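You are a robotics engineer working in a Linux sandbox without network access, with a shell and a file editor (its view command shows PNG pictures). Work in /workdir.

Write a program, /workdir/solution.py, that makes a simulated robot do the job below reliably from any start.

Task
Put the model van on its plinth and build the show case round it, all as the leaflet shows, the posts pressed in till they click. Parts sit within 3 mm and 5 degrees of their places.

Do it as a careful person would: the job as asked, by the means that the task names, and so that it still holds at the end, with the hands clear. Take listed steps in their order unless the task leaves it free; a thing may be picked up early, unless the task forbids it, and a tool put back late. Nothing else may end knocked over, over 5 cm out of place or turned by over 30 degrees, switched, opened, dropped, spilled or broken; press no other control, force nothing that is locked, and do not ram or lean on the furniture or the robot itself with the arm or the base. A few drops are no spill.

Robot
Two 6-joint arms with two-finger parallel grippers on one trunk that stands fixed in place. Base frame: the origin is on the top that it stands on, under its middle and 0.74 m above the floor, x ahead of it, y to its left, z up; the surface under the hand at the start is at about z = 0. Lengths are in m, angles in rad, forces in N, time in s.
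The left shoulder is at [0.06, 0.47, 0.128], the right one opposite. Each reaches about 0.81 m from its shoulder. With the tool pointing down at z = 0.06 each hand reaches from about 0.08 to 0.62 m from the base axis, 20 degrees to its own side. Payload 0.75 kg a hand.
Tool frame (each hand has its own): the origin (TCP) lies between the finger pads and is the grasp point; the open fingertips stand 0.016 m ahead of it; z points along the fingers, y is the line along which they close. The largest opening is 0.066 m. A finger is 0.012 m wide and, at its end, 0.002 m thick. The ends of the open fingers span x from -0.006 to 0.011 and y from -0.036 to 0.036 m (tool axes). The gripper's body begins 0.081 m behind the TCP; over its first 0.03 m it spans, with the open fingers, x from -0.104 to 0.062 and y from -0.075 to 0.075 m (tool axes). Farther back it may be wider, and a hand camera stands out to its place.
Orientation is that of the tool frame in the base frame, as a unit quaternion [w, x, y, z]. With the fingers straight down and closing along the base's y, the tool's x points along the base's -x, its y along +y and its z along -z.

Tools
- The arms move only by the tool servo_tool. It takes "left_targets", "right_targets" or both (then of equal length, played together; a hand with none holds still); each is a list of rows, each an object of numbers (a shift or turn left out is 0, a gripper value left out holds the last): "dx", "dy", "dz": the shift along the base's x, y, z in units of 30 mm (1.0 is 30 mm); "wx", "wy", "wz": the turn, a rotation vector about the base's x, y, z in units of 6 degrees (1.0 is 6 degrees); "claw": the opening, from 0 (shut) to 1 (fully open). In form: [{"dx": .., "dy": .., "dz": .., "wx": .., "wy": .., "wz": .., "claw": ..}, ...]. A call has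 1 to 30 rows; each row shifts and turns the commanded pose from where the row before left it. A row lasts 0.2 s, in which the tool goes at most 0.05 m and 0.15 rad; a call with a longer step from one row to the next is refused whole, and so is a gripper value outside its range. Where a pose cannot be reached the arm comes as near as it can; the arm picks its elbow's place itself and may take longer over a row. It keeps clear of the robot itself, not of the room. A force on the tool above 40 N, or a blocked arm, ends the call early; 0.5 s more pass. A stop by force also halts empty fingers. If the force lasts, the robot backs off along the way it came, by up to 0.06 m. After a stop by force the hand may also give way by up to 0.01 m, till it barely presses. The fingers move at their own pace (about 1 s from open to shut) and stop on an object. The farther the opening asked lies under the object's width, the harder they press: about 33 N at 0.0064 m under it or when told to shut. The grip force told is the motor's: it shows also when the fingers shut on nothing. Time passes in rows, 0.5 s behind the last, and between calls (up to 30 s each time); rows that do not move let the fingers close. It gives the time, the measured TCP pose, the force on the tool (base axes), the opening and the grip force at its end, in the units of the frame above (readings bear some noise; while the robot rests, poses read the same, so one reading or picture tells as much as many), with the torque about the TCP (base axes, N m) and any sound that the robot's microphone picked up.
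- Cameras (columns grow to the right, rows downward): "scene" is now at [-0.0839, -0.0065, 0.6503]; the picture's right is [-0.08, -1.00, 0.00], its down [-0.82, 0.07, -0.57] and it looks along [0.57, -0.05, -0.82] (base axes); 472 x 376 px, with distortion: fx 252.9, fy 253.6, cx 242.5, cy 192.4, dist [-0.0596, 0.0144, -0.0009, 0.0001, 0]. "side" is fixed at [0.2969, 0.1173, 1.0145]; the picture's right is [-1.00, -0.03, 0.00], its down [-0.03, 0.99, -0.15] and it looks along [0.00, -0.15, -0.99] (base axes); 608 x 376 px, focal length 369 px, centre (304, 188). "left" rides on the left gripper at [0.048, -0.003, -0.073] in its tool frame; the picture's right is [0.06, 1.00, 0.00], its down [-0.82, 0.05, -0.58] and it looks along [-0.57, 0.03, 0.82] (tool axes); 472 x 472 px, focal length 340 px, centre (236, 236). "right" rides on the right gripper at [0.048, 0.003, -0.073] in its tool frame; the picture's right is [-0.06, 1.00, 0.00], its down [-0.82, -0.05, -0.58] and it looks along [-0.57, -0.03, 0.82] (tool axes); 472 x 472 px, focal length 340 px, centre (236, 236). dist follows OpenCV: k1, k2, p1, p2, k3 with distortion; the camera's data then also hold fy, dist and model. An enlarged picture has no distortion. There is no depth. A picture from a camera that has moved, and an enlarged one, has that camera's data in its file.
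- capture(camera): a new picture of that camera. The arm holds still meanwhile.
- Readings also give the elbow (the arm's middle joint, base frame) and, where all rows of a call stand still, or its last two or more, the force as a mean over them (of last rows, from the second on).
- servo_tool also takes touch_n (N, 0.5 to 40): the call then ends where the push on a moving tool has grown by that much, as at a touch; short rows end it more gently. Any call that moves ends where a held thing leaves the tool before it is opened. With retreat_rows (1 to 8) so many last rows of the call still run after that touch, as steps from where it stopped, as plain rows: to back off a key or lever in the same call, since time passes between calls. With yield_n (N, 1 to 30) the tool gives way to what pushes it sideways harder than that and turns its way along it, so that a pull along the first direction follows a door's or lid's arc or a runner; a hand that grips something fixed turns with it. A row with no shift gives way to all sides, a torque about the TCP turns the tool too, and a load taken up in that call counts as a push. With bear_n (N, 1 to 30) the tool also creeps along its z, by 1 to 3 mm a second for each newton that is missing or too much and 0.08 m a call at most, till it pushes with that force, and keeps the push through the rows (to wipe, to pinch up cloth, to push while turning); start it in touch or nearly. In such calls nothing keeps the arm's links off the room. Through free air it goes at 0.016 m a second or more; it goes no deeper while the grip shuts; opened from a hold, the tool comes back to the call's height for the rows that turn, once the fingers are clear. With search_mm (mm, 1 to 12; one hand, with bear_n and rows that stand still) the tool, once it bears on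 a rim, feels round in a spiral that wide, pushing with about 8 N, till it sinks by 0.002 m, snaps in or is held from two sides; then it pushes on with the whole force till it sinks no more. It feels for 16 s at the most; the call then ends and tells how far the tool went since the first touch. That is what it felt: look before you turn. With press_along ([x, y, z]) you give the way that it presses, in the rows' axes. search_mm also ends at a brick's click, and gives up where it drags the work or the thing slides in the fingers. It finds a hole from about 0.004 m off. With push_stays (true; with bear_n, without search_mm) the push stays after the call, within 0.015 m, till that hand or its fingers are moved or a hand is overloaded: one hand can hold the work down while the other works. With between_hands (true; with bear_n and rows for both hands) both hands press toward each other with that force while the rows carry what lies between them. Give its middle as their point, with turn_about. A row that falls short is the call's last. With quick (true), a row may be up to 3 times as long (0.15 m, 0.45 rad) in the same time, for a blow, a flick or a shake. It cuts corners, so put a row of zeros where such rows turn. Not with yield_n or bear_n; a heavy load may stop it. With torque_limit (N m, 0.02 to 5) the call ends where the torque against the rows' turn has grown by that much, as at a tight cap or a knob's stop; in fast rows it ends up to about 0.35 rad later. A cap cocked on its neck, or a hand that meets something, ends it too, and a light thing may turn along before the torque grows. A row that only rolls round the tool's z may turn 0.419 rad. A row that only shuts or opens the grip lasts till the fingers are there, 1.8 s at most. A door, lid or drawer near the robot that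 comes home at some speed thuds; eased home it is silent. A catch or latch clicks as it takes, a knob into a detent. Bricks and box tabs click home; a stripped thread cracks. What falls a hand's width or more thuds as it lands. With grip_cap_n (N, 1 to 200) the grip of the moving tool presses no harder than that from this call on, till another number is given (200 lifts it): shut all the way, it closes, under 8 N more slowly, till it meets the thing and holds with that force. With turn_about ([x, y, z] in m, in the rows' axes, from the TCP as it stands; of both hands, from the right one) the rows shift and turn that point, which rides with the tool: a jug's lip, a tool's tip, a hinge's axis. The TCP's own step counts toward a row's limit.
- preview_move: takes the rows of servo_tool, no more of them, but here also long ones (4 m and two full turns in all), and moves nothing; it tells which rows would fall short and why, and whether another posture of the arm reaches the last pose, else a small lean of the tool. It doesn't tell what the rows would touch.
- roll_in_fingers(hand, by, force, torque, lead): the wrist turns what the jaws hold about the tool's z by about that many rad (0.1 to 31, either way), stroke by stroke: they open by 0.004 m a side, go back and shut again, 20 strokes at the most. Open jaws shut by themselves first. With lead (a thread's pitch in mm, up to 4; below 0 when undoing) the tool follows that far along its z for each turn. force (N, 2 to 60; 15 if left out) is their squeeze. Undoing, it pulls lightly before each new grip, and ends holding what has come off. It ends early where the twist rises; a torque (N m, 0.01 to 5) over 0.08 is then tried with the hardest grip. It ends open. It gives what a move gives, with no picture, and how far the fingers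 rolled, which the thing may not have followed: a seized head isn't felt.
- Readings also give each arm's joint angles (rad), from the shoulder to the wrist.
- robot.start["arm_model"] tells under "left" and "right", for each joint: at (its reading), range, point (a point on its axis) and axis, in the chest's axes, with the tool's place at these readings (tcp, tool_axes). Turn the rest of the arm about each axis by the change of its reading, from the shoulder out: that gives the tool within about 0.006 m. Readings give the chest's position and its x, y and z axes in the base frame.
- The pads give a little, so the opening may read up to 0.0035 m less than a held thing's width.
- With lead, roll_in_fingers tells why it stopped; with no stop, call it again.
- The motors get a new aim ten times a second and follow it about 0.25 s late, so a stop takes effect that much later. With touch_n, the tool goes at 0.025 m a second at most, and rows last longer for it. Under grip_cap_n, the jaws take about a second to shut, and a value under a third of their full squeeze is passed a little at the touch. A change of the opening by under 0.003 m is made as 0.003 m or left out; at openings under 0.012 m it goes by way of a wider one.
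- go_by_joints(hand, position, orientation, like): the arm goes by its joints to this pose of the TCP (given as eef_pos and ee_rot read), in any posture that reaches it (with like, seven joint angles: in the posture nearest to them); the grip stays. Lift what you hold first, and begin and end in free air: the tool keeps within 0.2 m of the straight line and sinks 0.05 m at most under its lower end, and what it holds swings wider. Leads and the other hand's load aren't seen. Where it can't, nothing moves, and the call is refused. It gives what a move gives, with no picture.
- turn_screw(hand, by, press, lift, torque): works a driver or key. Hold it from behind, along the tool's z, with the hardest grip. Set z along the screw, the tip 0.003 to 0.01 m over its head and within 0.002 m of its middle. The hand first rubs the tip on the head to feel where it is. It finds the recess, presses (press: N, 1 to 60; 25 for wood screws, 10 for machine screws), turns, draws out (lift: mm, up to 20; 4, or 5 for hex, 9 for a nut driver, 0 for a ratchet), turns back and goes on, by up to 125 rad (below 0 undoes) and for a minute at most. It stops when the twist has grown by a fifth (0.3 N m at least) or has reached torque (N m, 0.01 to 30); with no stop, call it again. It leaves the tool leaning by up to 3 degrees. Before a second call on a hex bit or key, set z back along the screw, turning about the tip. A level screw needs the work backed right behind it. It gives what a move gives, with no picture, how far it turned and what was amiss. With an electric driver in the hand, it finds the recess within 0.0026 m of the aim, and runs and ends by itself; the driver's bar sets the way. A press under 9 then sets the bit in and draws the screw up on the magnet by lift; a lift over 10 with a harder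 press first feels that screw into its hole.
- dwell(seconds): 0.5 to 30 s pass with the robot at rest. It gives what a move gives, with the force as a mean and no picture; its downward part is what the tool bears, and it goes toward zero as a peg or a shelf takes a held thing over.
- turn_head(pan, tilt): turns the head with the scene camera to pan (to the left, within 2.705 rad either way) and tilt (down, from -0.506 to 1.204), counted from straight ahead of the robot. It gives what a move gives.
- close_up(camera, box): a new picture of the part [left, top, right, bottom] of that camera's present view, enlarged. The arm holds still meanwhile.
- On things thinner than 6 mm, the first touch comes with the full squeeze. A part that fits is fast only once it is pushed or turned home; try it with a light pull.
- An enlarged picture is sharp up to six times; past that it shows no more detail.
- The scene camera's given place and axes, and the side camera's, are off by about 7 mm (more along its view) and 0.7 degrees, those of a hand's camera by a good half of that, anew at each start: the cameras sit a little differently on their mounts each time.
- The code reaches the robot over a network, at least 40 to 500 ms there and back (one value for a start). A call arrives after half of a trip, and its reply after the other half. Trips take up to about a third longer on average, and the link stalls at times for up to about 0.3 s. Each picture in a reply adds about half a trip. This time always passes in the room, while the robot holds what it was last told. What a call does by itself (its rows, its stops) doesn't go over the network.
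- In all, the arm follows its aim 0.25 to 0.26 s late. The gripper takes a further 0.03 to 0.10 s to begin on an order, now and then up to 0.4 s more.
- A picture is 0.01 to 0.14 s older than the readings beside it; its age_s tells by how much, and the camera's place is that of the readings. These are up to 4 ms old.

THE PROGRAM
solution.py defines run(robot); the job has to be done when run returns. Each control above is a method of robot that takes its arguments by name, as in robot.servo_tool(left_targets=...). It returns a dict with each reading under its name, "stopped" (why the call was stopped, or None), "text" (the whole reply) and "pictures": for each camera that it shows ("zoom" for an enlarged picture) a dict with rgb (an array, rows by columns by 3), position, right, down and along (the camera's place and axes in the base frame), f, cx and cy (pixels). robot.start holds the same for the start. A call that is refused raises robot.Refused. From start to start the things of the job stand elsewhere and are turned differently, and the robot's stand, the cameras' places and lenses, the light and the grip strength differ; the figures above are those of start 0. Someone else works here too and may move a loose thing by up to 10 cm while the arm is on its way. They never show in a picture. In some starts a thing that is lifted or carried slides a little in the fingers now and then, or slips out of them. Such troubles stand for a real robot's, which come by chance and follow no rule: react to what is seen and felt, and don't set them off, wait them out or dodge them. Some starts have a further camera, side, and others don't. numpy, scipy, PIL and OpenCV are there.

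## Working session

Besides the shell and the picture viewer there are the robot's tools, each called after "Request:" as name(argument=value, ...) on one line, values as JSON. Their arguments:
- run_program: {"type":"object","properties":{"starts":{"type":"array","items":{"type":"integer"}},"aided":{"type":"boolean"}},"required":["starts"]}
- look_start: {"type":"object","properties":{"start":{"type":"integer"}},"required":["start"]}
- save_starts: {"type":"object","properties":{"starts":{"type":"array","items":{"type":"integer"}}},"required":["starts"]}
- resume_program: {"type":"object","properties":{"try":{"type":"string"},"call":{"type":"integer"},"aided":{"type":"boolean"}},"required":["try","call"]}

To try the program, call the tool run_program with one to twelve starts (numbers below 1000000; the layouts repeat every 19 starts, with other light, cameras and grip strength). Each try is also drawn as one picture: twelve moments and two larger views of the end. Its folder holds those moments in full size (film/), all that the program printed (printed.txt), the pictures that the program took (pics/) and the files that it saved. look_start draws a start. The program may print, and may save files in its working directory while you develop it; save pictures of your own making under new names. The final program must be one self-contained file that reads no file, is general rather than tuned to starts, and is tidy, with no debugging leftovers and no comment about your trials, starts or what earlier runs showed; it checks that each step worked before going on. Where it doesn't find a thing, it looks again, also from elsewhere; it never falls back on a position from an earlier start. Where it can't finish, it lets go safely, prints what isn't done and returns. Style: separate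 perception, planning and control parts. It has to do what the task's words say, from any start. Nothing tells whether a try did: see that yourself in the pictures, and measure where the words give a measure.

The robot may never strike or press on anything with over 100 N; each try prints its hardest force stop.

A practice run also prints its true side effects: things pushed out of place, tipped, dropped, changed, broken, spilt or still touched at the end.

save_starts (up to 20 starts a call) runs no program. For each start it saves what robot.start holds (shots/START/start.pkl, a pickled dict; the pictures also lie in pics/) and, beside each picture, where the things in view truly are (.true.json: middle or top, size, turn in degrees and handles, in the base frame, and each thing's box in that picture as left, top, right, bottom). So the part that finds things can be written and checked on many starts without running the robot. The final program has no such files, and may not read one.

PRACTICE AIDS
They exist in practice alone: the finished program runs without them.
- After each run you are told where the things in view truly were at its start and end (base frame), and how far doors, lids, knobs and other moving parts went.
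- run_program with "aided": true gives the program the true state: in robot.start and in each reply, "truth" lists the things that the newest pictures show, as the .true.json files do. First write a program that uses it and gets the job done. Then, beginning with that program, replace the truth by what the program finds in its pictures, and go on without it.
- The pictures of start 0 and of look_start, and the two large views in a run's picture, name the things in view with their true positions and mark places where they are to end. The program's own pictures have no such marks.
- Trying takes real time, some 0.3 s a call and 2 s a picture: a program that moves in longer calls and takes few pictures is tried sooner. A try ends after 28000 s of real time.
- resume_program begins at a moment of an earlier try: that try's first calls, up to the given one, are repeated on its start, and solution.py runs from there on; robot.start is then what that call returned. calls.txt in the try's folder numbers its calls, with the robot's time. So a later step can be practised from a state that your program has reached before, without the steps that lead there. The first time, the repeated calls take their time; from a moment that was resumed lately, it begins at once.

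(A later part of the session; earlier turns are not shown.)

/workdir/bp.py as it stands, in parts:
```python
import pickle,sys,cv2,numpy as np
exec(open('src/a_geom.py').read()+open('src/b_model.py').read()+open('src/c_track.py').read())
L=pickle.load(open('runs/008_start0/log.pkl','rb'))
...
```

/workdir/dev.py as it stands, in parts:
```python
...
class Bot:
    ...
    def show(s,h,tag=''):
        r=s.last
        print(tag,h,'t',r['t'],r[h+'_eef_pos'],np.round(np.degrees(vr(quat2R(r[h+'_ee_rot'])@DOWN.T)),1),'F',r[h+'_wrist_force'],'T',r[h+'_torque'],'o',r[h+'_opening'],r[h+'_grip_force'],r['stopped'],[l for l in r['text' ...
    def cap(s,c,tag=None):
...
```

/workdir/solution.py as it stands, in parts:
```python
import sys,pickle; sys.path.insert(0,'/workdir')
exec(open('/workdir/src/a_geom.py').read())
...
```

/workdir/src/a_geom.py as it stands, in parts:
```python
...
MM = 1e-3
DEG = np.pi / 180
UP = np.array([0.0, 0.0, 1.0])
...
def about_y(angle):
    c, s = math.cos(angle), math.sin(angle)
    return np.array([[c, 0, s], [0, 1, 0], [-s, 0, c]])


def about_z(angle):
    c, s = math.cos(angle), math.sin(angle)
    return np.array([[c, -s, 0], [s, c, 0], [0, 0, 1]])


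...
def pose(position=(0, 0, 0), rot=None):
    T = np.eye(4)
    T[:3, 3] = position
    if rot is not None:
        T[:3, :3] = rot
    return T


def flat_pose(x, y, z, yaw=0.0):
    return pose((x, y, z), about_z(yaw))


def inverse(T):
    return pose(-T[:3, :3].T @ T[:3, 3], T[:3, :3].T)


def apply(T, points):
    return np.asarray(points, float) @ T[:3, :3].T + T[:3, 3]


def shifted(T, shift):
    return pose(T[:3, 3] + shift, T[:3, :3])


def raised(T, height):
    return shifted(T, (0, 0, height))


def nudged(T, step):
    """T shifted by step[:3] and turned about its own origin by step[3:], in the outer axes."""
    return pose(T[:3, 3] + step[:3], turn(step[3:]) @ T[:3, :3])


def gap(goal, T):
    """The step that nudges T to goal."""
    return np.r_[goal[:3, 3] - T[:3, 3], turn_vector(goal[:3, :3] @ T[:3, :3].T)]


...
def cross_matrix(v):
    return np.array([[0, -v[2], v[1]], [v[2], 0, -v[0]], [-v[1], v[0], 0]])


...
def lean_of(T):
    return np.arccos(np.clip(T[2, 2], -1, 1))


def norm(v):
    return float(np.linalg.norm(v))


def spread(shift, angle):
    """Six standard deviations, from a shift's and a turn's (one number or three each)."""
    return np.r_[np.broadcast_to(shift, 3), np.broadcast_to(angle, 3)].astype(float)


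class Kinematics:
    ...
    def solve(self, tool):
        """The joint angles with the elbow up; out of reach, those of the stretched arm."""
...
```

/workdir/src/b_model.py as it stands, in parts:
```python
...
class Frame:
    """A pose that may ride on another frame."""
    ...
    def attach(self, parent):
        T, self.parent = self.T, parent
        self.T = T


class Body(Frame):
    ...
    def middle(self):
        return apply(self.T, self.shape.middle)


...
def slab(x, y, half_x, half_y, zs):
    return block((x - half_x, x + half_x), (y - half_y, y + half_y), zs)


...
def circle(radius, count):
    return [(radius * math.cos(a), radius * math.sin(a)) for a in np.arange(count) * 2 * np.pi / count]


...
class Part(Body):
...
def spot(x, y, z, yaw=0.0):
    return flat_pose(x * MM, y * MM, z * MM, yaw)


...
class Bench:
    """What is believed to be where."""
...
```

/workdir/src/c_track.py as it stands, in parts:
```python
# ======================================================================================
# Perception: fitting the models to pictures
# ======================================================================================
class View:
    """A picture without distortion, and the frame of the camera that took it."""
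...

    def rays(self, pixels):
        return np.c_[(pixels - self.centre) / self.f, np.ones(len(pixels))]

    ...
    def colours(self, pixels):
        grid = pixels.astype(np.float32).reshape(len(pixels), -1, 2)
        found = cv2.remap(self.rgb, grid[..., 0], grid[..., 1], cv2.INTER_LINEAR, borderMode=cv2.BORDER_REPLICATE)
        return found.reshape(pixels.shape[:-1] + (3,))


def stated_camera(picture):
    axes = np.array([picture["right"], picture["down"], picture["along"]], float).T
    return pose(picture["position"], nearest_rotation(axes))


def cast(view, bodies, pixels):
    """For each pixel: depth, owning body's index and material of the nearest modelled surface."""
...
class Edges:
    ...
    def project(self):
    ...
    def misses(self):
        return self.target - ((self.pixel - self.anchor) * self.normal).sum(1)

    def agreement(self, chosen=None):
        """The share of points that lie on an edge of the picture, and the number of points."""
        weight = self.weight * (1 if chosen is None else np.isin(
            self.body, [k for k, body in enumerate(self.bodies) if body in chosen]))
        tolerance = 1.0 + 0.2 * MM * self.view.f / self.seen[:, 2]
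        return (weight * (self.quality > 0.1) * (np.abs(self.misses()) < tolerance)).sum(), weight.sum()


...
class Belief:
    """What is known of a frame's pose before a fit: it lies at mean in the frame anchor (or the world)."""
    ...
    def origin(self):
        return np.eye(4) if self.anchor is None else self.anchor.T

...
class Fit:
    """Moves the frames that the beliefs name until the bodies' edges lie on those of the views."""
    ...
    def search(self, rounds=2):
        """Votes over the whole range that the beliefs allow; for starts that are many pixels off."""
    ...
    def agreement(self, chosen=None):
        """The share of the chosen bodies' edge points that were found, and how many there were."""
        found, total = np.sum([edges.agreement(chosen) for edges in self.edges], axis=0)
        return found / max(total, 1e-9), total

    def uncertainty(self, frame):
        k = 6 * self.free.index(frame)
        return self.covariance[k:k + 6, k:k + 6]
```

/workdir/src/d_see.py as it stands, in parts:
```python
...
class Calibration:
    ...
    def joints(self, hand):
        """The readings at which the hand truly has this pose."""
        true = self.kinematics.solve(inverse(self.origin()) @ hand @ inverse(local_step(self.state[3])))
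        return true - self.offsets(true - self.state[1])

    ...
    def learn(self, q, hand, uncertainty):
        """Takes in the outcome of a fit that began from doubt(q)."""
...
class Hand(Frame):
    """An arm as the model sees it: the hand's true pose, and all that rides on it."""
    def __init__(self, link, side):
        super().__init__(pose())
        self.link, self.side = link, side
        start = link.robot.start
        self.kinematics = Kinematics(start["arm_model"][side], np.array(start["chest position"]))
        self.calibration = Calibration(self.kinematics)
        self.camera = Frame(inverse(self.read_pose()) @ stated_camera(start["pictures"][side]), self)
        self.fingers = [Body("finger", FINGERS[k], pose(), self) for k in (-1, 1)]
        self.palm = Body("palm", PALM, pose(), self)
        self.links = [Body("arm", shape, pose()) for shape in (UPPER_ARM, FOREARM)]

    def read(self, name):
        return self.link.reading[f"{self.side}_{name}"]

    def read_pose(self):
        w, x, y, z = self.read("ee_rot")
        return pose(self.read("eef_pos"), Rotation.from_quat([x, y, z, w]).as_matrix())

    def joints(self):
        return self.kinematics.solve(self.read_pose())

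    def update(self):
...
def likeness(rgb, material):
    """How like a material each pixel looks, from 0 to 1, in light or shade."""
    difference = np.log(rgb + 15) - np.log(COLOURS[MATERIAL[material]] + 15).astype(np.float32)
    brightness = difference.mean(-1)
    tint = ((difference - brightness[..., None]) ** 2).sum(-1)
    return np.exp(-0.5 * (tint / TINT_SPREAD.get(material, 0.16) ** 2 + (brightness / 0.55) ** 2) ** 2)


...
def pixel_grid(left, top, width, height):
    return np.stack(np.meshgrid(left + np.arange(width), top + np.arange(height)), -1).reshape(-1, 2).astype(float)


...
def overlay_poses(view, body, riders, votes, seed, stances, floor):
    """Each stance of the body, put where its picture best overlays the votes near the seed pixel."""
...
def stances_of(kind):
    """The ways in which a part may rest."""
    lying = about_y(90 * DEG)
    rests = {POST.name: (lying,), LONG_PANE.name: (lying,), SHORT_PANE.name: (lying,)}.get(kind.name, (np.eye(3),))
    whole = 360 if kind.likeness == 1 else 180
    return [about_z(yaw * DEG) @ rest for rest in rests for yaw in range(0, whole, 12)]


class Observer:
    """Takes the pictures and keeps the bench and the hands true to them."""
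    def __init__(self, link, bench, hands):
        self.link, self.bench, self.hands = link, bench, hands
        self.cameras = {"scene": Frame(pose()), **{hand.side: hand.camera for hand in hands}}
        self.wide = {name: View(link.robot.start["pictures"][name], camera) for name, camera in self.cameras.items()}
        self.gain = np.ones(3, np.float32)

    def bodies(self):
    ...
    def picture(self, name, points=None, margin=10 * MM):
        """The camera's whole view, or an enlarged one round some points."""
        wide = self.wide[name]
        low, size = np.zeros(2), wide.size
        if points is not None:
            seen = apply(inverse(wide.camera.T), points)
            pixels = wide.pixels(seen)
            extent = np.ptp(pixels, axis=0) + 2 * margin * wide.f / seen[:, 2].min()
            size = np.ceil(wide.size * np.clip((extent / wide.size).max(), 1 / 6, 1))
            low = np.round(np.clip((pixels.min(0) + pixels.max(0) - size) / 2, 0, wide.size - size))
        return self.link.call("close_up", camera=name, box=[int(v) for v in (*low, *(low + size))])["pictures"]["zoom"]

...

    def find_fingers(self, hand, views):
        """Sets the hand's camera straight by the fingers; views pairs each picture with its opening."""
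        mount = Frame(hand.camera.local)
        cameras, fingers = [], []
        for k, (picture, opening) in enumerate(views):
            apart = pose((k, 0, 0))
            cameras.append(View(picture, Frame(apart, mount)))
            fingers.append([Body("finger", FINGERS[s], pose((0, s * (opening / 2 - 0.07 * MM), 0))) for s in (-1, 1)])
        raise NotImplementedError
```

```bash
cd /workdir && python - <<'E'
s=open('src/d_see.py').read()
s=s[:s.index('    def find_fingers')]+'''    def find_fingers(self, hand):
        """Sets the hand's camera straight by the fingers that it sees."""
        view = View(self.picture(hand.side), Frame(hand.camera.local))
        fingers = [Body(finger.name, finger.shape, finger.local) for finger in hand.update().fingers]
        fit = Fit([view], fingers, fingers, [Belief(view.camera, spread(3 * MM, 0.3 * DEG))]).search().refine()
        if fit.agreement()[0] > GOOD_FIT:
            hand.camera.local = view.camera.T
        return fit.agreement()[0] > GOOD_FIT

    def find_board(self):
        """Places the scene camera, and with it the robot, in the board's frame."""
        picture, camera = self.picture("scene"), self.cameras["scene"]
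        stated = stated_camera(picture)
        view, board = View(picture, Frame(stated)), Body("board", BOARD, pose())
        votes = {name: 2 * likeness(view.rgb, name) - 1 for name in ("mat", "walnut")}
        seed = cv2.minMaxLoc(cv2.blur(votes["mat"], (int(view.f * 0.7), int(view.f * 0.2))))[3]
        for yaws in (range(-30, 31, 10), range(-30, 31, 2)):
            board.T = max(overlay_poses(view, board, [Body("plinth", PLINTH, pose(), board)], votes, seed,
                                        [about_z(yaw * DEG) for yaw in yaws], lambda point: 0.0),
                          key=lambda found: found[0])[1]
            seed = view.project(board.middle())
        stand = Frame(pose())
        camera.parent, camera.local, view.camera = stand, inverse(board.T) @ stated, camera
        beliefs = [Belief(stand, spread(np.array([6, 6, 1]) * MM, np.array([0.1, 0.1, 1.5]) * DEG)),
                   Belief(camera, spread(7 * MM, 0.7 * DEG), stand)]
        bodies = self.bench.bodies()
        Fit([view], bodies, bodies, beliefs).search().refine()
        views = [self.view("scene", slab(0, y, 130, 120, (0, 60)) * MM) for y in (-240, 240)]
        views.append(self.view("scene", self.bench.plinth.corners()))
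        fit = Fit(views, bodies, bodies, beliefs).refine((8, 5, 3, 2))
        camera.attach(None)
        for hand in self.hands:
            hand.calibration.base = camera.T @ inverse(stated)
            hand.update()
        return fit.agreement(self.bench.fixtures)[0] > GOOD_FIT

    def find_leaflet(self):
        """The leaflet stands behind the board; the hands have to keep clear of it."""
        leaflet = Body("leaflet", LEAFLET, pose())
        view = self.view("scene", slab(280, 0, 130, 380, (0, 270)) * MM)
        votes = {"paper": 2 * likeness(self.balanced(view), "paper") - 1}
        seed = cv2.minMaxLoc(cv2.blur(votes["paper"], (int(view.f * 0.4),) * 2))[3]
        for _ in range(2):
            leaflet.T = overlay_poses(view, leaflet, [], votes, seed, [np.eye(3)], lambda point: 0.0)[0][1]
            seed = view.project(leaflet.middle())
        belief = Belief(leaflet, spread(np.array([12, 12, 0.3]) * MM, np.array([0.1, 0.5, 3]) * DEG))
        if Fit([view], self.bodies() + [leaflet], [leaflet], [belief]).search().refine().agreement()[0] > 0.4:
            self.bench.fixtures.append(leaflet)

    def balanced(self, view):
        """The picture's colours, scaled so that the mat has its usual one."""
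        pixels = 6 * pixel_grid(0, 0, *(view.size // 6))
        pixels = pixels[cast(view, self.bodies(), pixels)[2] == MATERIAL["mat"]]
        if len(pixels) < 30:
            return view.rgb
        return view.rgb * np.float32(COLOURS[MATERIAL["mat"]] / np.median(view.colours(pixels), axis=0))

    def votes_for(self, part, view):
        """For each of the part's colours, which pixels have it without a known reason (1) and which don't (-1)."""
        reach = slab(10, 0, 270, 450, (0, 50)) * MM
        unexplained = view.mask([reach])
        known = [body for body in self.bodies() if body is not part and body not in self.bench.fixtures]
        known += [self.bench.plinth] * (part.kind is LID)
        unexplained &= ~view.mask([block for body in known for block in body.bulk()], grown=2)
        rgb = self.balanced(view)
        return {name: np.float32(unexplained * (2 * likeness(rgb, name) - 1)) for name in part.kind.colours}

    def find(self, part, name="scene"):
        """Searches one camera's view of the bench for a part that may lie anywhere."""
        part.attach(None)
        if part not in self.bench.parts:
            self.bench.parts.append(part)
        part.T = raised(part.T, -1.0)
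        view = self.view(name, slab(10, 0, 200, 420, (0,)) * MM if name == "scene" else None)
        votes = self.votes_for(part, view)
        signs, found = cv2.GaussianBlur(votes[part.kind.colours[0]].clip(0), (0, 0), view.f * 0.02), []
        for _ in range(4):
            seed = cv2.minMaxLoc(signs)[3]
            cv2.circle(signs, seed, int(view.f * 0.08), 0, -1)
            found += overlay_poses(view, part, [], votes, seed, stances_of(part.kind), self.bench.floor)
        found.sort(key=lambda guess: -guess[0])
        tried = []
        for score, guess in found[:12]:
            if score < 0.6 * found[0][0] or any(like_poses(part.kind, guess, T, 15 * MM, 20 * DEG) for T in tried):
                continue
            tried.append(guess)
            part.T = guess
            closer = self.view(name, part.corners(), 20 * MM)
            for deviation in (spread(np.array([5, 5, 2]) * MM, np.array([4, 4, 7]) * DEG), spread(2 * MM, 3 * DEG)):
                fit = self.fit([closer], [part], [Belief(part, deviation)]).search().refine()
            share, count = fit.agreement()
            if share > GOOD_FIT and count > 40:
                return True
        self.bench.parts.remove(part)
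        return False

    def fit(self, views, wanted, beliefs):
        return Fit(views, self.bodies(), wanted, beliefs)

    def look(self, hands, part=None, scene=False, slack=1.0):
        """Measures the hands, and a part with them. The first hand's camera takes in all it can.

        Returns whether the part was seen near where it was believed to be; slack widens what counts as near.
        """
        views = [self.view(hands[0].side)] if hands else []
        if part is not None:
            focus = np.vstack([part.corners(), part.corners() - (0, 0, 25 * MM)])
            views += [self.view(name, focus, 22 * MM) for name in [hand.side for hand in hands[1:]] + ["scene"] * scene]
        for hand in self.hands:
            hand.update()
        landmarks = [body for body in self.bench.bodies() if body is not part and body.name != "leaflet"
                     and (body in self.bench.fixtures or body.installed or body.kind not in (VAN, LID))]
        beliefs = [hand.belief() for hand in hands]
        for view, belief in zip(views, list(beliefs)):
            share, count = self.fit([view], landmarks, [belief]).search().refine().agreement()
            if share < POOR_FIT and count > 20:
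                belief.frame.update()
                views.remove(view)
        seen = False
        if part is not None:
            before = part.local
            wanted = part_belief(part, slack)
            share, count = self.fit(views, [part], [wanted]).search().refine().agreement()
            seen = share > POOR_FIT and count > 15
            if seen:
                beliefs.append(wanted)
            else:
                part.local = before
        if views and beliefs:
            fit = self.fit(views, landmarks + [part] * seen, beliefs).refine((3, 2))
            found = part.T if seen else None
            for hand in hands:
                hand.calibration.learn(hand.joints(), hand.T, fit.uncertainty(hand))
                hand.update()
            if seen:
                part.T = found
        return seen


GOOD_FIT, POOR_FIT = 0.6, 0.45


def part_belief(part, slack):
    """How far a part may be off: in the fingers it slides and turns only in the pads' plane."""
    if part.parent is None:
        loose = part.kind in (VAN, LID)
        return Belief(part, slack * (spread(2.5 * MM, 2 * DEG) if loose else spread(0.8 * MM, 1 * DEG)))
    about_pads = np.eye(6)
    about_pads[:3, 3:] = -cross_matrix(part.local[:3, 3])
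    root = about_pads * spread(np.array([1.5 * slack, 0.4, 1.5 * slack]) * MM, np.array([0.8, 2 * slack, 1.2]) * DEG)
    return Belief(part, root @ root.T, part.parent)


def twins(kind, T):
    """The poses in which a part of this kind looks the same as in T."""
    return [T @ flat_pose(0, 0, 0, 2 * np.pi * k / kind.likeness) for k in range(kind.likeness)]


def nearest_twin(kind, T, other):
    return max(twins(kind, T), key=lambda twin: np.trace(twin[:3, :3].T @ other[:3, :3]))


def like_poses(kind, first, second, distance, angle):
    step = gap(nearest_twin(kind, first, second), second)
    return norm(step[:3]) < distance and norm(step[3:]) < angle
'''
s=s.replace("        self.gain = np.ones(3, np.float32)\n","")
open('src/d_see.py','w').write(s)
s=open('src/c_track.py').read()
s=s.replace('''    def rays(self''','''    def project(self, points):
        return self.pixels(apply(inverse(self.camera.T), points))

    def mask(self, blocks, grown=0):
        """Which pixels the blocks cover."""
        mask = np.zeros(self.size[::-1], np.uint8)
        for corners in blocks:
            seen = apply(inverse(self.camera.T), corners)
            if seen[:, 2].max() > 20 * MM:
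                seen[:, 2] = seen[:, 2].clip(20 * MM)
                cv2.fillConvexPoly(mask, cv2.convexHull(np.rint(self.pixels(seen)).astype(np.int32)), 1)
        return cv2.dilate(mask, np.ones((2 * grown + 1,) * 2)) > 0

    def rays(self''')
open('src/c_track.py','w').write(s)
E
cat > src/e_plan.py <<'E'


# ======================================================================================
# Planning
# ======================================================================================

PAD = 2.5 * MM          # the pads' middle along the hand's x
STAND_OFF = 55 * MM     # the hand comes to a part, and leaves it, along this much of its z
LIFT, HOVER = 28 * MM, 16 * MM
TILTS = np.array([0, 12, -12, 22, -22, 30, -30, 38, -38, 46, -46]) * DEG
TABLE = slab(0, 0, 900, 900, (-50, 0))[None] * MM
OFF_THE_MAT = np.array([slab(100, side * 600, 300, 205, (0, 150)) for side in (-1, 1)]) * MM
ALL_WAYS = np.array([about_z(yaw * DEG) @ about_y(lean * DEG) @ UP
                     for lean in (30, 60, 90) for yaw in range(0, 360, 20)])


def clearance(moving, fixed):
    """A lower bound on the distance between two sets of eight-cornered blocks."""
    blocks = np.concatenate([moving, fixed])
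    edges = np.concatenate([blocks[:, [1, 2, 4]] - blocks[:, :1], blocks[:, [6, 5, 3]] - blocks[:, 7:]])
    ways = np.cross(edges, np.roll(edges, 1, axis=1)).reshape(-1, 3)
    ways = np.vstack([ways / np.linalg.norm(ways, axis=1)[:, None], ALL_WAYS]).T
    first, second = moving @ ways, fixed @ ways
    return np.maximum(first.min(1)[:, None] - second.max(1), second.min(1) - first.max(1)[:, None]).max(2).min()


def hand_bulk(T, opening):
    return apply(T, np.concatenate([FINGERS[k].bulk + (0, k * opening / 2, 0) for k in (-1, 1)] + [PALM.bulk]))


def posture_cost(q):
    """How awkward a posture is; infinite near a joint's end or with the arm stretched."""
    _, shoulder, elbow, twist, bend, roll = q
    if not (shoulder < 1.3 and 0.42 < elbow < 2.6 and abs(twist) < 1.7 and 0.4 < bend < 2.08 and abs(roll) < 2.9):
        return np.inf
    excess = np.array([(0.85 - elbow) / 0.3, (bend - 1.85) / 0.2, (0.8 - bend) / 0.3, (abs(roll) - 2.4) / 0.4])
    return (excess.clip(0) ** 2).sum() + 0.05 * roll ** 2


def grips_of(kind, upright):
    """Poses of the hand in a part's frame. A part that lies flat is taken by the very fingertips."""
    pull_back = pose((-PAD, 0, 0 if upright else -8 * MM))
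    for k, tilt, offset in itertools.product(range(kind.turns), TILTS, kind.grip_offsets):
        rot = about_z(np.pi / 2 + 2 * np.pi * k / kind.turns) @ about_y(np.pi + tilt)
        yield (tilt / (30 * DEG)) ** 2 + (offset / 0.03) ** 2, pose((0, offset, kind.grip_height), rot) @ pull_back


def backed(T, distance=STAND_OFF):
    return T @ pose((0, 0, -distance))


class Transfer(NamedTuple):
    cost: float
    hand: Hand
    part: Part
    grip: np.ndarray    # the hand's pose in the part's frame
    goal: np.ndarray    # the part's pose at the end


class Planner:
    def __init__(self, bench, hands):
        self.bench, self.hands = bench, hands

    def obstacles(self, without=None):
        return np.concatenate([TABLE] + [body.bulk() for body in self.bench.bodies() if body is not without])

    def transfer(self, part, start, goal, depth):
        """The best way to take a part from start to goal in one grip, or None."""
        options = []
        for hand, (cost, grip) in itertools.product(self.hands, grips_of(part.kind, lean_of(start) < 45 * DEG)):
            cost += self.stroke_cost(hand, start @ grip, LIFT)
            if cost < np.inf:
                options += [Transfer(cost + self.stroke_cost(hand, twin @ grip, depth + HOVER), hand, part, grip, twin)
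                            for twin in twins(part.kind, goal)]
        best, obstacles = None, self.obstacles(part)
        for option in sorted(options, key=lambda option: option.cost):
            if option.cost >= (best.cost if best else np.inf):
                break
            room = min(clearance(hand_bulk(backed(T @ option.grip, back), part.kind.opening), obstacles)
                       for T in (start, option.goal) for back in (0, STAND_OFF / 2, STAND_OFF))
            cost = option.cost + 3 * max(0, 1 - room / (10 * MM)) ** 2
            if room > 0.5 * MM and cost < (best.cost if best else np.inf):
                best = option._replace(cost=cost)
        return best

    @staticmethod
    def stroke_cost(hand, T, rise):
        return max(posture_cost(hand.calibration.joints(each)) for each in (raised(T, rise), T, backed(T)))

    def step(self, parts, goal):
        """The best transfer of one of the parts to the goal, or else to a place from where there is one."""
        options = [self.transfer(part, part.T, goal, part.kind.depth) for part in parts]
        best = min(filter(None, options), key=lambda option: option.cost, default=None)
        if best is None and parts[0].kind in (VAN, LID):
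            return self.staging(parts[0], goal), False
        return best, True

    def staging(self, part, goal):
        """A transfer to a free place on the mat, from where the part can go to its goal."""
        others = self.obstacles(part)
        others = others[others[..., 2].max(1) > (MAT_TOP + 1) * MM]
        mat, best = self.bench.board.bulk()[0], None
        places = sorted(itertools.product(range(-80, 121, 25), range(-250, 301, 25)), key=norm)
        for (x, y), yaw in itertools.product(places, range(0, 360 // part.kind.likeness, 30)):
            place = spot(x, y, MAT_TOP, yaw * DEG)
            footprint = part.corners(place)[:, :2]
            if (np.any(footprint < mat.min(0)[:2] - 15 * MM) or np.any(footprint > mat.max(0)[:2] + 15 * MM)
                    or clearance(part.bulk(place), others) < 10 * MM):
                continue
            first = self.transfer(part, part.T, place, 0)
            second = first and self.transfer(part, place, goal, part.kind.depth)
            if second and first.cost + second.cost < (best.cost if best else np.inf):
                best = first._replace(cost=first.cost + second.cost)
            if best and best.cost < 2 + norm((x, y)) / 25:
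                break
        return best

    def vantage(self, hand):
        """Where an idle hand waits: at its own side, with the plinth in its camera's view."""
        side = 1 if hand.side == "left" else -1
        return pose((-10 * MM, side * 380 * MM, 250 * MM), about_z(-side * np.pi / 2) @ about_y(np.pi - 42 * DEG))

    def route(self, hand, goal, opening, load=None):
        """Joint angles along a way to the goal, which rises over all that stands between."""
        calibration = hand.calibration
        obstacles = np.concatenate([self.obstacles(load), OFF_THE_MAT] + [
            body.bulk() for other in self.hands if other is not hand for body in other.bodies()])

        def room(q):
            T = calibration.hand(q)
            bulk = hand_bulk(T, opening)
            return clearance(bulk if load is None else np.concatenate([bulk, load.bulk(T @ load.local)]), obstacles)

        def lifted(q, level):
            T = calibration.hand(q)
            rise = max(0.0, level - T[2, 3])
            straight = calibration.joints(raised(T, rise))
            if posture_cost(straight) < posture_cost(q) + 1:
                return straight
            return q - np.eye(6)[1] * rise / norm((T[:3, 3] - apply(calibration.origin(), hand.kinematics.shoulder))[:2])

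        start, end = hand.joints(), calibration.joints(goal)
        ends = [(calibration.hand(q)[:3, 3], room(q)) for q in (start, end)]
        best = (-np.inf, None)
        for level in (0.0, 0.13, 0.16, 0.19, 0.22, 0.26, 0.3):
            path = joint_path(hand.kinematics, [start, lifted(start, level), lifted(end, level), end], 12 * MM)
            spare = min(room(q) - min([25 * MM] + [near - 3 * MM + 0.1 * norm(calibration.hand(q)[:3, 3] - point)
                                                   for point, near in ends]) for q in path)
            best = max(best, (spare, path), key=lambda option: option[0])
            if spare >= 0:
                break
        return best[1]


def effort(first, second):
    """The size of a move between two poses, with a turn counted as the way of a point 0.22 m out."""
    step = gap(first, second)
    return max(norm(step[:3]), 0.22 * norm(step[3:]))


def joint_path(kinematics, corners, spacing):
    path = [corners[0]]
    for start, end in zip(corners, corners[1:]):
        coarse = [kinematics.forward(q) for q in np.linspace(start, end, 9)]
        count = math.ceil(8 * max(map(effort, coarse, coarse[1:])) / spacing - 1e-6)
        path += list(np.linspace(start, end, count + 1)[1:])
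    return np.array(path)
E
cat > src/f_arm.py <<'E'


# ======================================================================================
# Control
# ======================================================================================

ROW_UNITS, FULL_OPENING = spread(30 * MM, 6 * DEG), 66 * MM


class Link:
    """Makes the robot's calls and keeps the newest readings."""

    def __init__(self, robot):
        self.robot, self.reading = robot, robot.start

    def call(self, name, **arguments):
        self.reading = getattr(self.robot, name)(**arguments)
        return self.reading


class Arm:
    """Moves one hand. The soft joints trail the aim, so fine moves are steered by the readings."""

    def __init__(self, link, hand):
        self.link, self.hand = link, hand
        self.aim = hand.read_pose()

    def send(self, aims, opening=None, **options):
        """Plays one row for each aim (the tool's commanded pose in the base frame)."""
        rows = [dict(zip(("dx", "dy", "dz", "wx", "wy", "wz"), map(float, gap(aim, last) / ROW_UNITS)))
                for last, aim in zip([self.aim, *aims], aims)]
        if opening is not None:
            rows[0]["claw"] = float(np.clip(opening / FULL_OPENING, 0, 1))
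        self.aim = aims[-1]
        for chunk in np.array_split(np.array(rows), math.ceil(len(rows) / 30)):
            reply = self.link.call("servo_tool", **{f"{self.hand.side}_targets": list(chunk)}, **options)
            if reply["stopped"]:
                self.aim = self.hand.read_pose()
                break
        self.hand.update()
        return reply

    def follow(self, path, opening=None):
        """Runs along joint angles, with a gentle start and end."""
        forward = self.hand.kinematics.forward
        poses = [forward(q) for q in path]
        way = np.r_[0, np.cumsum(list(map(effort, poses, poses[1:])))]
        share = np.linspace(0, 1, math.ceil(way[-1] / (22 * MM)) + 3)[1:]
        marks = way[-1] * (share - 0.35 * np.sin(2 * np.pi * share) / (2 * np.pi))
        lead = gap(self.aim, poses[0])
        aims = [nudged(forward([np.interp(mark, way, column) for column in path.T]), lead * max(0, 1 - mark / 0.1))
                for mark in marks]
        return self.send(aims, opening)

    def correction(self, goal):
        """The change of aim that would bring the true hand to the goal."""
        return gap(self.hand.kinematics.forward(self.hand.calibration.joints(goal)), self.hand.read_pose())

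    def shift(self, step, pace=10 * MM, **options):
        """Moves the aim along a straight line."""
        count = max(1, math.ceil(max(norm(step[:3]), 0.22 * norm(step[3:])) / pace))
        return self.send([nudged(self.aim, step * k / count) for k in range(1, count + 1)], **options)

    def reach(self, goal, sideways=1.0 * MM, upward=2.0 * MM, tries=5):
        """Goes straight to the goal, and corrects until it is within the given distances."""
        for k in range(tries):
            miss = gap(goal, self.hand.T)
            if norm(miss[:2]) < sideways and abs(miss[2]) < upward and norm(miss[3:]) < 1 * DEG:
                return True
            step = self.correction(goal)
            if k and abs(miss[2]) < upward:
                step[2] = 0
            if self.shift(step)["stopped"]:
                break
        return False

    def set_fingers(self, opening):
        return self.send([self.aim] * 3, opening)
E
cat > build.py <<'E'
import glob,sys
def source(): return ''.join(open(f).read() for f in sorted(glob.glob('/workdir/src/*.py')))
if __name__=='__main__':
    s=source()
    if len(sys.argv)>1: s+='\n\n'+open(sys.argv[1]).read()
    open('/workdir/solution.py','w').write(s); compile(s,'solution.py','exec'); print(len(s.split('\n')),'lines')
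E
cat > dbg.py <<'E'
# development hooks (never part of the final file)
import time,pickle,os
np.set_printoptions(suppress=True,precision=2,linewidth=220)
LOG=open('o.txt','w',buffering=1) if os.getcwd()!='/workdir' else None
def log(*a): print(*a,file=LOG)
def mmdeg(g): return g/spread(MM,DEG)
def draw(e,sc=1):
    im=(255*(e.view.rgb[:,:,::-1].clip(0,255)/255)**0.7).astype(np.uint8); im=cv2.resize(im,None,fx=sc,fy=sc,interpolation=cv2.INTER_CUBIC)
    for p,m,q in zip(e.pixel,e.misses(),e.quality):
        c=(0,255,0) if abs(m)<0.6 else (0,255,255) if abs(m)<1.3 else (0,0,255)
        if q<0.1: c=(255,0,255)
        cv2.circle(im,tuple(np.round(((p+0.5)*sc-0.5)*16).astype(int)),8*sc,c,-1,shift=4)
    return im
def sheet(edges,sc=1):
    ims=[draw(e,sc) for e in edges]; return np.hstack([np.pad(i,((0,472*sc-i.shape[0]),(0,0),(0,0))) for i in ims])
FITS=[]
_refine=Fit.refine
def refine(self,*a,**k):
    r=_refine(self,*a,**k); FITS.append(self); del FITS[:-12]; return r
Fit.refine=refine
NLOOK=[0]
def snap(tag):
    NLOOK[0]+=1
    if FITS and FITS[-1].edges: cv2.imwrite(f'L{NLOOK[0]:03d}_{tag}.jpg',sheet(FITS[-1].edges),[cv2.IMWRITE_JPEG_QUALITY,92])
    return NLOOK[0]
def ags(): return ' '.join('%.2f/%d'%f.agreement() for f in FITS if f.edges)
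def wrap(name):
    old=getattr(Observer,name)
    def new(self,*a,**k):
        FITS.clear(); t=time.process_time(); r=old(self,*a,**k)
        x=a[0].T if name=='find' else self.bench.fixtures[-1].T if name=='find_leaflet' else a[0].camera.local if name=='find_fingers' else self.hands[0].calibration.base
        log(f'#{snap(name)}',name,getattr(a[0],'name','') if a else '',r,ags(),mmdeg(gap(x,pose())),'%.1fs'%(time.process_time()-t)); return r
    setattr(Observer,name,new)
for n in('find','find_leaflet','find_board','find_fingers'): wrap(n)
_look=Observer.look
def look(self,hands,part=None,*a,**k):
    FITS.clear(); t=time.process_time(); H=[h.update().T for h in hands]; P=part.local if part else None
    r=_look(self,hands,part,*a,**k)
    s=f"#{snap((part.name if part else 'hand').replace(' ',''))} look t={self.link.reading['t']:.0f} {r} [{ags()}] "+' '.join(h.side[0]+str(mmdeg(gap(h.T,T)).round(1)) for h,T in zip(hands,H))
    if part: s+=f" part{mmdeg(gap(part.local,P)).round(1)}"+(f" sd{mmdeg(np.sqrt(np.diag(FITS[-1].uncertainty(part))))}" if r else '')
    log(s,'%.1fs'%(time.process_time()-t)); return r
Observer.look=look
_call=Link.call
def call(self,name,**a):
    r=_call(self,name,**a)
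    extra=[l for l in r['text'].split('\n') if l and not l.startswith(('t:','left_','right_','chest','head','left joints','right joints'))] if name not in('close_up','capture') else []
    if extra or r['stopped']: log('   !!',name,'t=%.0f'%r['t'],r['stopped'],[e[:200] for e in extra])
    return r
Link.call=call
E
cat > x1.py <<'E'
exec(open('/workdir/dbg.py').read())
def run(robot):
    link=Link(robot); bench=Bench(); hands=[Hand(link,s) for s in('left','right')]; arms=[Arm(link,h) for h in hands]
    ob=Observer(link,bench,hands); pl=Planner(bench,hands); L=[]
    op=ob.picture
    def pic(*a,**k):
        p=op(*a,**k); L.append((a[0],p,{k:v for k,v in link.reading.items() if k not in('pictures','text')})); return p
    ob.picture=pic
    for h,a in zip(hands,arms):
        goal=shifted(pl.vantage(h),(0.34,0,0)); a.follow(joint_path(h.kinematics,[h.joints(),h.kinematics.solve(raised(h.read_pose(),0.03)),h.kinematics.solve(goal)],0.012))
        ob.find_fingers(h)
    link.call('turn_head',pan=0,tilt=0.9)
    ob.find_board(); ob.find_leaflet()
    van,lid=Part(VAN,pose()),Part(LID,pose())
    ob.find(van); ob.find(lid)
    for h in hands: ob.look([h])
    W=inverse(hands[0].calibration.base)
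    for kind,goal in STEPS:
        parts=[p for p in bench.parts if p.kind is kind and not p.installed]; t=time.process_time()
        tr,final=pl.step(parts,goal)
        if tr is None: log(kind.name,'NO PLAN'); continue
        T=tr.goal@tr.grip
        log(kind.name,final,tr.hand.side,'cost %.1f'%tr.cost,'from',tr.part.T[:2,3]*1e3,'to',tr.goal[:2,3]*1e3,'toolz',T[:3,2],'x',T[:3,0],'q',tr.hand.calibration.joints(T),'%.1fs'%(time.process_time()-t))
        tr.part.T=goal; tr.part.installed=True
E
python build.py x1.py
```

```text
1356 lines
```

Request:
run_program(starts=[0])

```text
start 0: the program crashed; ended at 6 s after 2 calls; force stops 0; side effects: none; picture: runs/011_start0/film.png
truly, at the start (base frame, m): model van middle [0.468, -0.079, 0.032], turned 128.0 degrees; long pane middle [0.368, -0.256, 0.04], turned -90.0 degrees; short pane middle [0.28, -0.198, 0.04], turned -90.0 degrees; long pane middle [0.453, -0.256, 0.04], turned -90.0 degrees; short pane middle [0.28, -0.32, 0.04], turned -90.0 degrees; case lid middle [0.217, 0.186, 0.023], turned -5.0 degrees; corner post middle [0.428, 0.291, 0.045], turned -90.0 degrees; corner post middle [0.428, 0.241, 0.045], turned -90.0 degrees; corner post middle [0.428, 0.191, 0.045], turned -90.0 degrees; corner post middle [0.428, 0.141, 0.045], turned -90.0 degrees; model plinth middle [0.338, -0.02, 0.018], turned -90.0 degrees; case board middle [0.358, -0.02, 0.011], turned -90.0 degrees; case leaflet middle [0.633, -0.02, 0.133], turned -90.0 degrees
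truly, at the end (base frame, m): model van middle [0.468, -0.079, 0.032], turned 128.0 degrees; long pane middle [0.368, -0.256, 0.04], turned -90.0 degrees; short pane middle [0.28, -0.198, 0.04], turned -90.0 degrees; long pane middle [0.453, -0.256, 0.04], turned -90.0 degrees; short pane middle [0.28, -0.32, 0.04], turned -90.0 degrees; case lid middle [0.217, 0.186, 0.023], turned -5.0 degrees; corner post middle [0.428, 0.291, 0.045], turned -90.0 degrees; corner post middle [0.428, 0.241, 0.045], turned -90.0 degrees; corner post middle [0.428, 0.191, 0.045], turned -90.0 degrees; corner post middle [0.428, 0.141, 0.045], turned -90.0 degrees; polishing cloth middle [0.315, 0.507, 0.019], its own corners [[0.46, 0.467, 0.001], [0.338, 0.456, 0.001], [0.221, 0.608, 0.018], [0.314, 0.469, 0.042]], 23% lying open; model plinth middle [0.338, -0.02, 0.018], turned -90.0 degrees; case board middle [0.358, -0.02, 0.011], turned -90.0 degrees; case leaflet middle [0.633, -0.02, 0.133], turned -90.0 degrees
Traceback (most recent call last):
  File "solution.py", line 1342, in run
    ob.find_fingers(h)
    ~~~~~~~~~~~~~~~^^^
  File "<string>", line 30, in new
  File "solution.py", line 923, in find_fingers
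    fingers = [Body(finger.name, finger.shape, finger.local) for finger in hand.update().fingers]
                                                                           ~~~~~~~~~~~^^
  File "solution.py", line 820, in update
    q = self.joints()
  File "solution.py", line 817, in joints
    return self.kinematics.solve(self.read_pose())
                                 ~~~~~~~~~~~~~~^^
  File "solution.py", line 813, in read_pose
    w, x, y, z = self.read("ee_rot")
                 ~~~~~~~~~^^^^^^^^^^
  File "solution.py", line 810, in read
    return self.link.reading[f"{self.side}_{name}"]
           ~~~~~~~~~~~~~~~~~^^^^^^^^^^^^^^^^^^^^^^^
KeyError: 'left_ee_rot'
```

```bash
cd /workdir && python - <<'E'
s=open('src/f_arm.py').read()
a=s.index('class Link'); b=s.index('class Arm')
s=s[:a]+'''class Link:
    """Makes the robot's calls, and keeps the newest readings and each tool's pose as read."""

    def __init__(self, robot):
        self.robot, self.reading, self.tools = robot, {}, {}
        self.note(robot.start)
        self.mounts = {side: inverse(tool) @ stated_camera(robot.start["pictures"][side])
                       for side, tool in self.tools.items()}

    def note(self, reading):
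        self.reading = reading
        for side in ("left", "right"):
            w, x, y, z = reading[f"{side}_ee_rot"]
            self.tools[side] = pose(reading[f"{side}_eef_pos"], Rotation.from_quat([x, y, z, w]).as_matrix())

    def call(self, name, **arguments):
        self.note(getattr(self.robot, name)(**arguments))
        return self.reading

    def picture(self, camera, box):
        picture = self.robot.close_up(camera=camera, box=[int(edge) for edge in box])["pictures"]["zoom"]
        if camera in self.mounts:
            self.tools[camera] = stated_camera(picture) @ inverse(self.mounts[camera])
        return picture


'''+s[b:]
open('src/f_arm.py','w').write(s)
s=open('src/d_see.py').read()
s=s.replace('''        w, x, y, z = self.read("ee_rot")
        return pose(self.read("eef_pos"), Rotation.from_quat([x, y, z, w]).as_matrix())''','''        return self.link.tools[self.side]''')
s=s.replace('Frame(inverse(self.read_pose()) @ stated_camera(start["pictures"][side]), self)','Frame(link.mounts[side], self)')
s=s.replace('''self.link.call("close_up", camera=name, box=[int(v) for v in (*low, *(low + size))])["pictures"]["zoom"]''','''self.link.picture(name, (*low, *(low + size)))''')
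open('src/d_see.py','w').write(s)
E
cat > replay.py <<'E'
"""Runs solution.py offline against the recorded replies of a try (as long as it makes the same calls)."""
import pickle,sys,os
run_dir=os.path.abspath(sys.argv[1]); os.makedirs('/workdir/rp',exist_ok=True); os.system('rm -f /workdir/rp/*'); os.chdir('/workdir/rp')
def records():
    f=open(run_dir+'/rec.pkl','rb')
    while True:
        try: yield pickle.load(f)
        except EOFError: return
class End(BaseException): pass
class Robot:
    replaying=True
    class Refused(Exception): pass
    def __init__(s): s.it=records(); s.start=next(s.it)
    def __getattr__(s,name):
        def f(**a):
            try: n,b,r=next(s.it)
            except StopIteration: raise End('record ends')
            if n!=name or a.get('camera')!=b.get('camera'): raise End(f'diverged: {name} {a.get("camera")} vs {n} {b.get("camera")}')
            return r
        return f
G={'__name__':'sol'}; exec(compile(open(sys.argv[2] if len(sys.argv)>2 else '/workdir/solution.py').read(),'/workdir/solution.py','exec'),G)
try: G['run'](Robot())
except End as e: print(e)
E
cat >> dbg.py <<'E'
class Recorder:
    def __init__(s,robot):
        s.robot=robot; s.start=robot.start; s.Refused=robot.Refused; s.f=open('rec.pkl','wb'); pickle.dump(robot.start,s.f)
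    def __getattr__(s,name):
        def f(**a):
            r=getattr(s.robot,name)(**a); pickle.dump((name,a,r),s.f); s.f.flush(); return r
        return f
def recorded(robot): return robot if getattr(type(robot),'replaying',False) else Recorder(robot)
E
python - <<'E'
s=open('/workdir/x1.py').read()
s=s.replace("    link=Link(robot);","    robot=recorded(robot); link=Link(robot);")
a=s.index("    op=ob.picture"); b=s.index("    for h,a in zip")
open('/workdir/x1.py','w').write(s[:a]+s[b:])
E
python build.py x1.py; df -h /workdir | tail -1
```

```text
1366 lines
/dev/vda        252G  1.6G   80G   2% /
```

Request:
run_program(starts=[0])

```text
start 0: the program ran to its end; ended at 19 s after 16 calls; force stops 0; side effects: none; picture: runs/012_start0/film.png
truly, at the start (base frame, m): model van middle [0.468, -0.079, 0.032], turned 128.0 degrees; long pane middle [0.368, -0.256, 0.04], turned -90.0 degrees; short pane middle [0.28, -0.198, 0.04], turned -90.0 degrees; long pane middle [0.453, -0.256, 0.04], turned -90.0 degrees; short pane middle [0.28, -0.32, 0.04], turned -90.0 degrees; case lid middle [0.217, 0.186, 0.023], turned -5.0 degrees; corner post middle [0.428, 0.291, 0.045], turned -90.0 degrees; corner post middle [0.428, 0.241, 0.045], turned -90.0 degrees; corner post middle [0.428, 0.191, 0.045], turned -90.0 degrees; corner post middle [0.428, 0.141, 0.045], turned -90.0 degrees; model plinth middle [0.338, -0.02, 0.018], turned -90.0 degrees; case board middle [0.358, -0.02, 0.011], turned -90.0 degrees; case leaflet middle [0.633, -0.02, 0.133], turned -90.0 degrees
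truly, at the end (base frame, m): model van middle [0.468, -0.079, 0.032], turned 128.0 degrees; long pane middle [0.368, -0.256, 0.04], turned -90.0 degrees; short pane middle [0.28, -0.198, 0.04], turned -90.0 degrees; long pane middle [0.453, -0.256, 0.04], turned -90.0 degrees; short pane middle [0.28, -0.32, 0.04], turned -90.0 degrees; case lid middle [0.217, 0.186, 0.023], turned -5.0 degrees; corner post middle [0.428, 0.291, 0.045], turned -90.0 degrees; corner post middle [0.428, 0.241, 0.045], turned -90.0 degrees; corner post middle [0.428, 0.191, 0.045], turned -90.0 degrees; corner post middle [0.428, 0.141, 0.045], turned -90.0 degrees; polishing cloth middle [0.315, 0.507, 0.019], its own corners [[0.46, 0.467, 0.001], [0.338, 0.456, 0.001], [0.221, 0.608, 0.018], [0.314, 0.469, 0.042]], 23% lying open; orange t-shirt middle [0.531, -0.502, 0.044], its own corners (two of the hem, then the upper outer ends) [[0.523, -0.408, 0.003], [0.549, -0.512, 0.002], [0.402, -0.421, 0.012], [0.59, -0.433, 0.001]], the middle of its top edge [0.499, -0.612, 0.005], 12% lying open; model plinth middle [0.338, -0.02, 0.018], turned -90.0 degrees; case board middle [0.358, -0.02, 0.011], turned -90.0 degrees
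```

```bash
cd /workdir && cat runs/012_start0/o.txt; ls runs/012_start0
```

```text
#1 find_fingers  True 0.95/91 [ 47.13  -1.54 -72.89 -28.   -26.62  83.39] 0.1s
#2 find_fingers  True 0.88/90 [ 47.41   3.64 -73.48 -26.81 -28.45  90.32] 0.0s
#3 find_board  True 0.97/236 0.98/1814 [-341.48   18.23    0.95   -0.52    0.07    0.19] 0.7s
#4 find_leaflet  None 0.00/97 [0. 0. 0. 0. 0. 0.] 0.1s
#5 find van True 0.75/198 0.76/197 [ 129.91  -59.53    9.49   -0.08    0.27 -142.08] 0.7s
#6 find lid True 0.91/386 0.87/385 [-120.15  206.21    7.57    0.43    0.08   85.03] 0.5s
#7 look t=13 False [0.96/351 0.96/351] l[ 0.7 -2.2 -5.   3.6  3.4 -1.9] 0.3s
#8 look t=13 False [0.97/324 0.97/323] r[ 7.2 -2.8  6.5  5.2 -3.7 -1.8] 0.3s
van False right cost 5.7 from [129.91 -59.53] to [  95. -100.] toolz [ 0.1   0.18 -0.98] x [-0.49 -0.85 -0.21] q [ 0.76  0.76  1.22 -0.    1.01 -0.32] 0.9s
post True left cost 2.1 from [ 90. 311.] to [ 45. -80.] toolz [-0.   -0.62 -0.79] x [-0.   -0.79  0.62] q [-0.92  0.96  0.8  -0.55  0.84 -2.26] 0.3s
post True left cost 0.8 from [ 90. 211.] to [-45. -80.] toolz [-0.   -0.37 -0.93] x [ 0.    0.93 -0.37] q [-1.11  0.92  0.78 -0.23  1.05  0.51] 0.2s
post True left cost 0.1 from [ 90. 261.] to [45. 80.] toolz [-0. -0. -1.] x [ 0.  1. -0.] q [-0.88  0.8   0.95 -0.05  1.34  0.68] 0.1s
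post True left cost 0.0 from [ 90. 161.] to [-45.  80.] toolz [-0. -0. -1.] x [ 0.  1. -0.] q [-1.04  0.63  1.25 -0.05  1.22  0.53] 0.1s
long pane True right cost 0.8 from [  30. -236.] to [45.  0.] toolz [ 0.    0.37 -0.93] x [-0.   -0.93 -0.37] q [ 0.89  0.78  1.05  0.2   1.07 -0.79] 0.1s
short pane True right cost 3.4 from [ -58. -300.] to [ 0. 80.] toolz [ 0.62 -0.   -0.79] x [ 0.79 -0.    0.62] q [ 1.31  1.03  0.71 -0.75  1.3  -1.67] 0.2s
short pane True right cost 0.1 from [ -58. -178.] to [  0. -80.] toolz [ 0. -0. -1.] x [-1.  0. -0.] q [ 0.94  0.65  1.23 -0.07  1.3   0.94] 0.1s
long pane True right cost 0.3 from [ 115. -236.] to [-45.   0.] toolz [ 0.  0. -1.] x [-0. -1. -0.] q [ 1.11  0.82  0.95 -0.08  1.42 -0.45] 0.0s
lid True left cost 0.3 from [-120.15  206.21] to [0. 0.] toolz [ 0.05 -0.2  -0.98] x [-0.25  0.94 -0.21] q [-1.02  0.79  0.87 -0.11  1.23  0.3 ] 0.3s
L001_find_fingers.jpg
L002_find_fingers.jpg
L003_find_board.jpg
L004_find_leaflet.jpg
L005_find.jpg
L006_find.jpg
L007_hand.jpg
L008_hand.jpg
calls.txt
film
film.png
o.txt
pics
printed.txt
rec.pkl
solution.py
```

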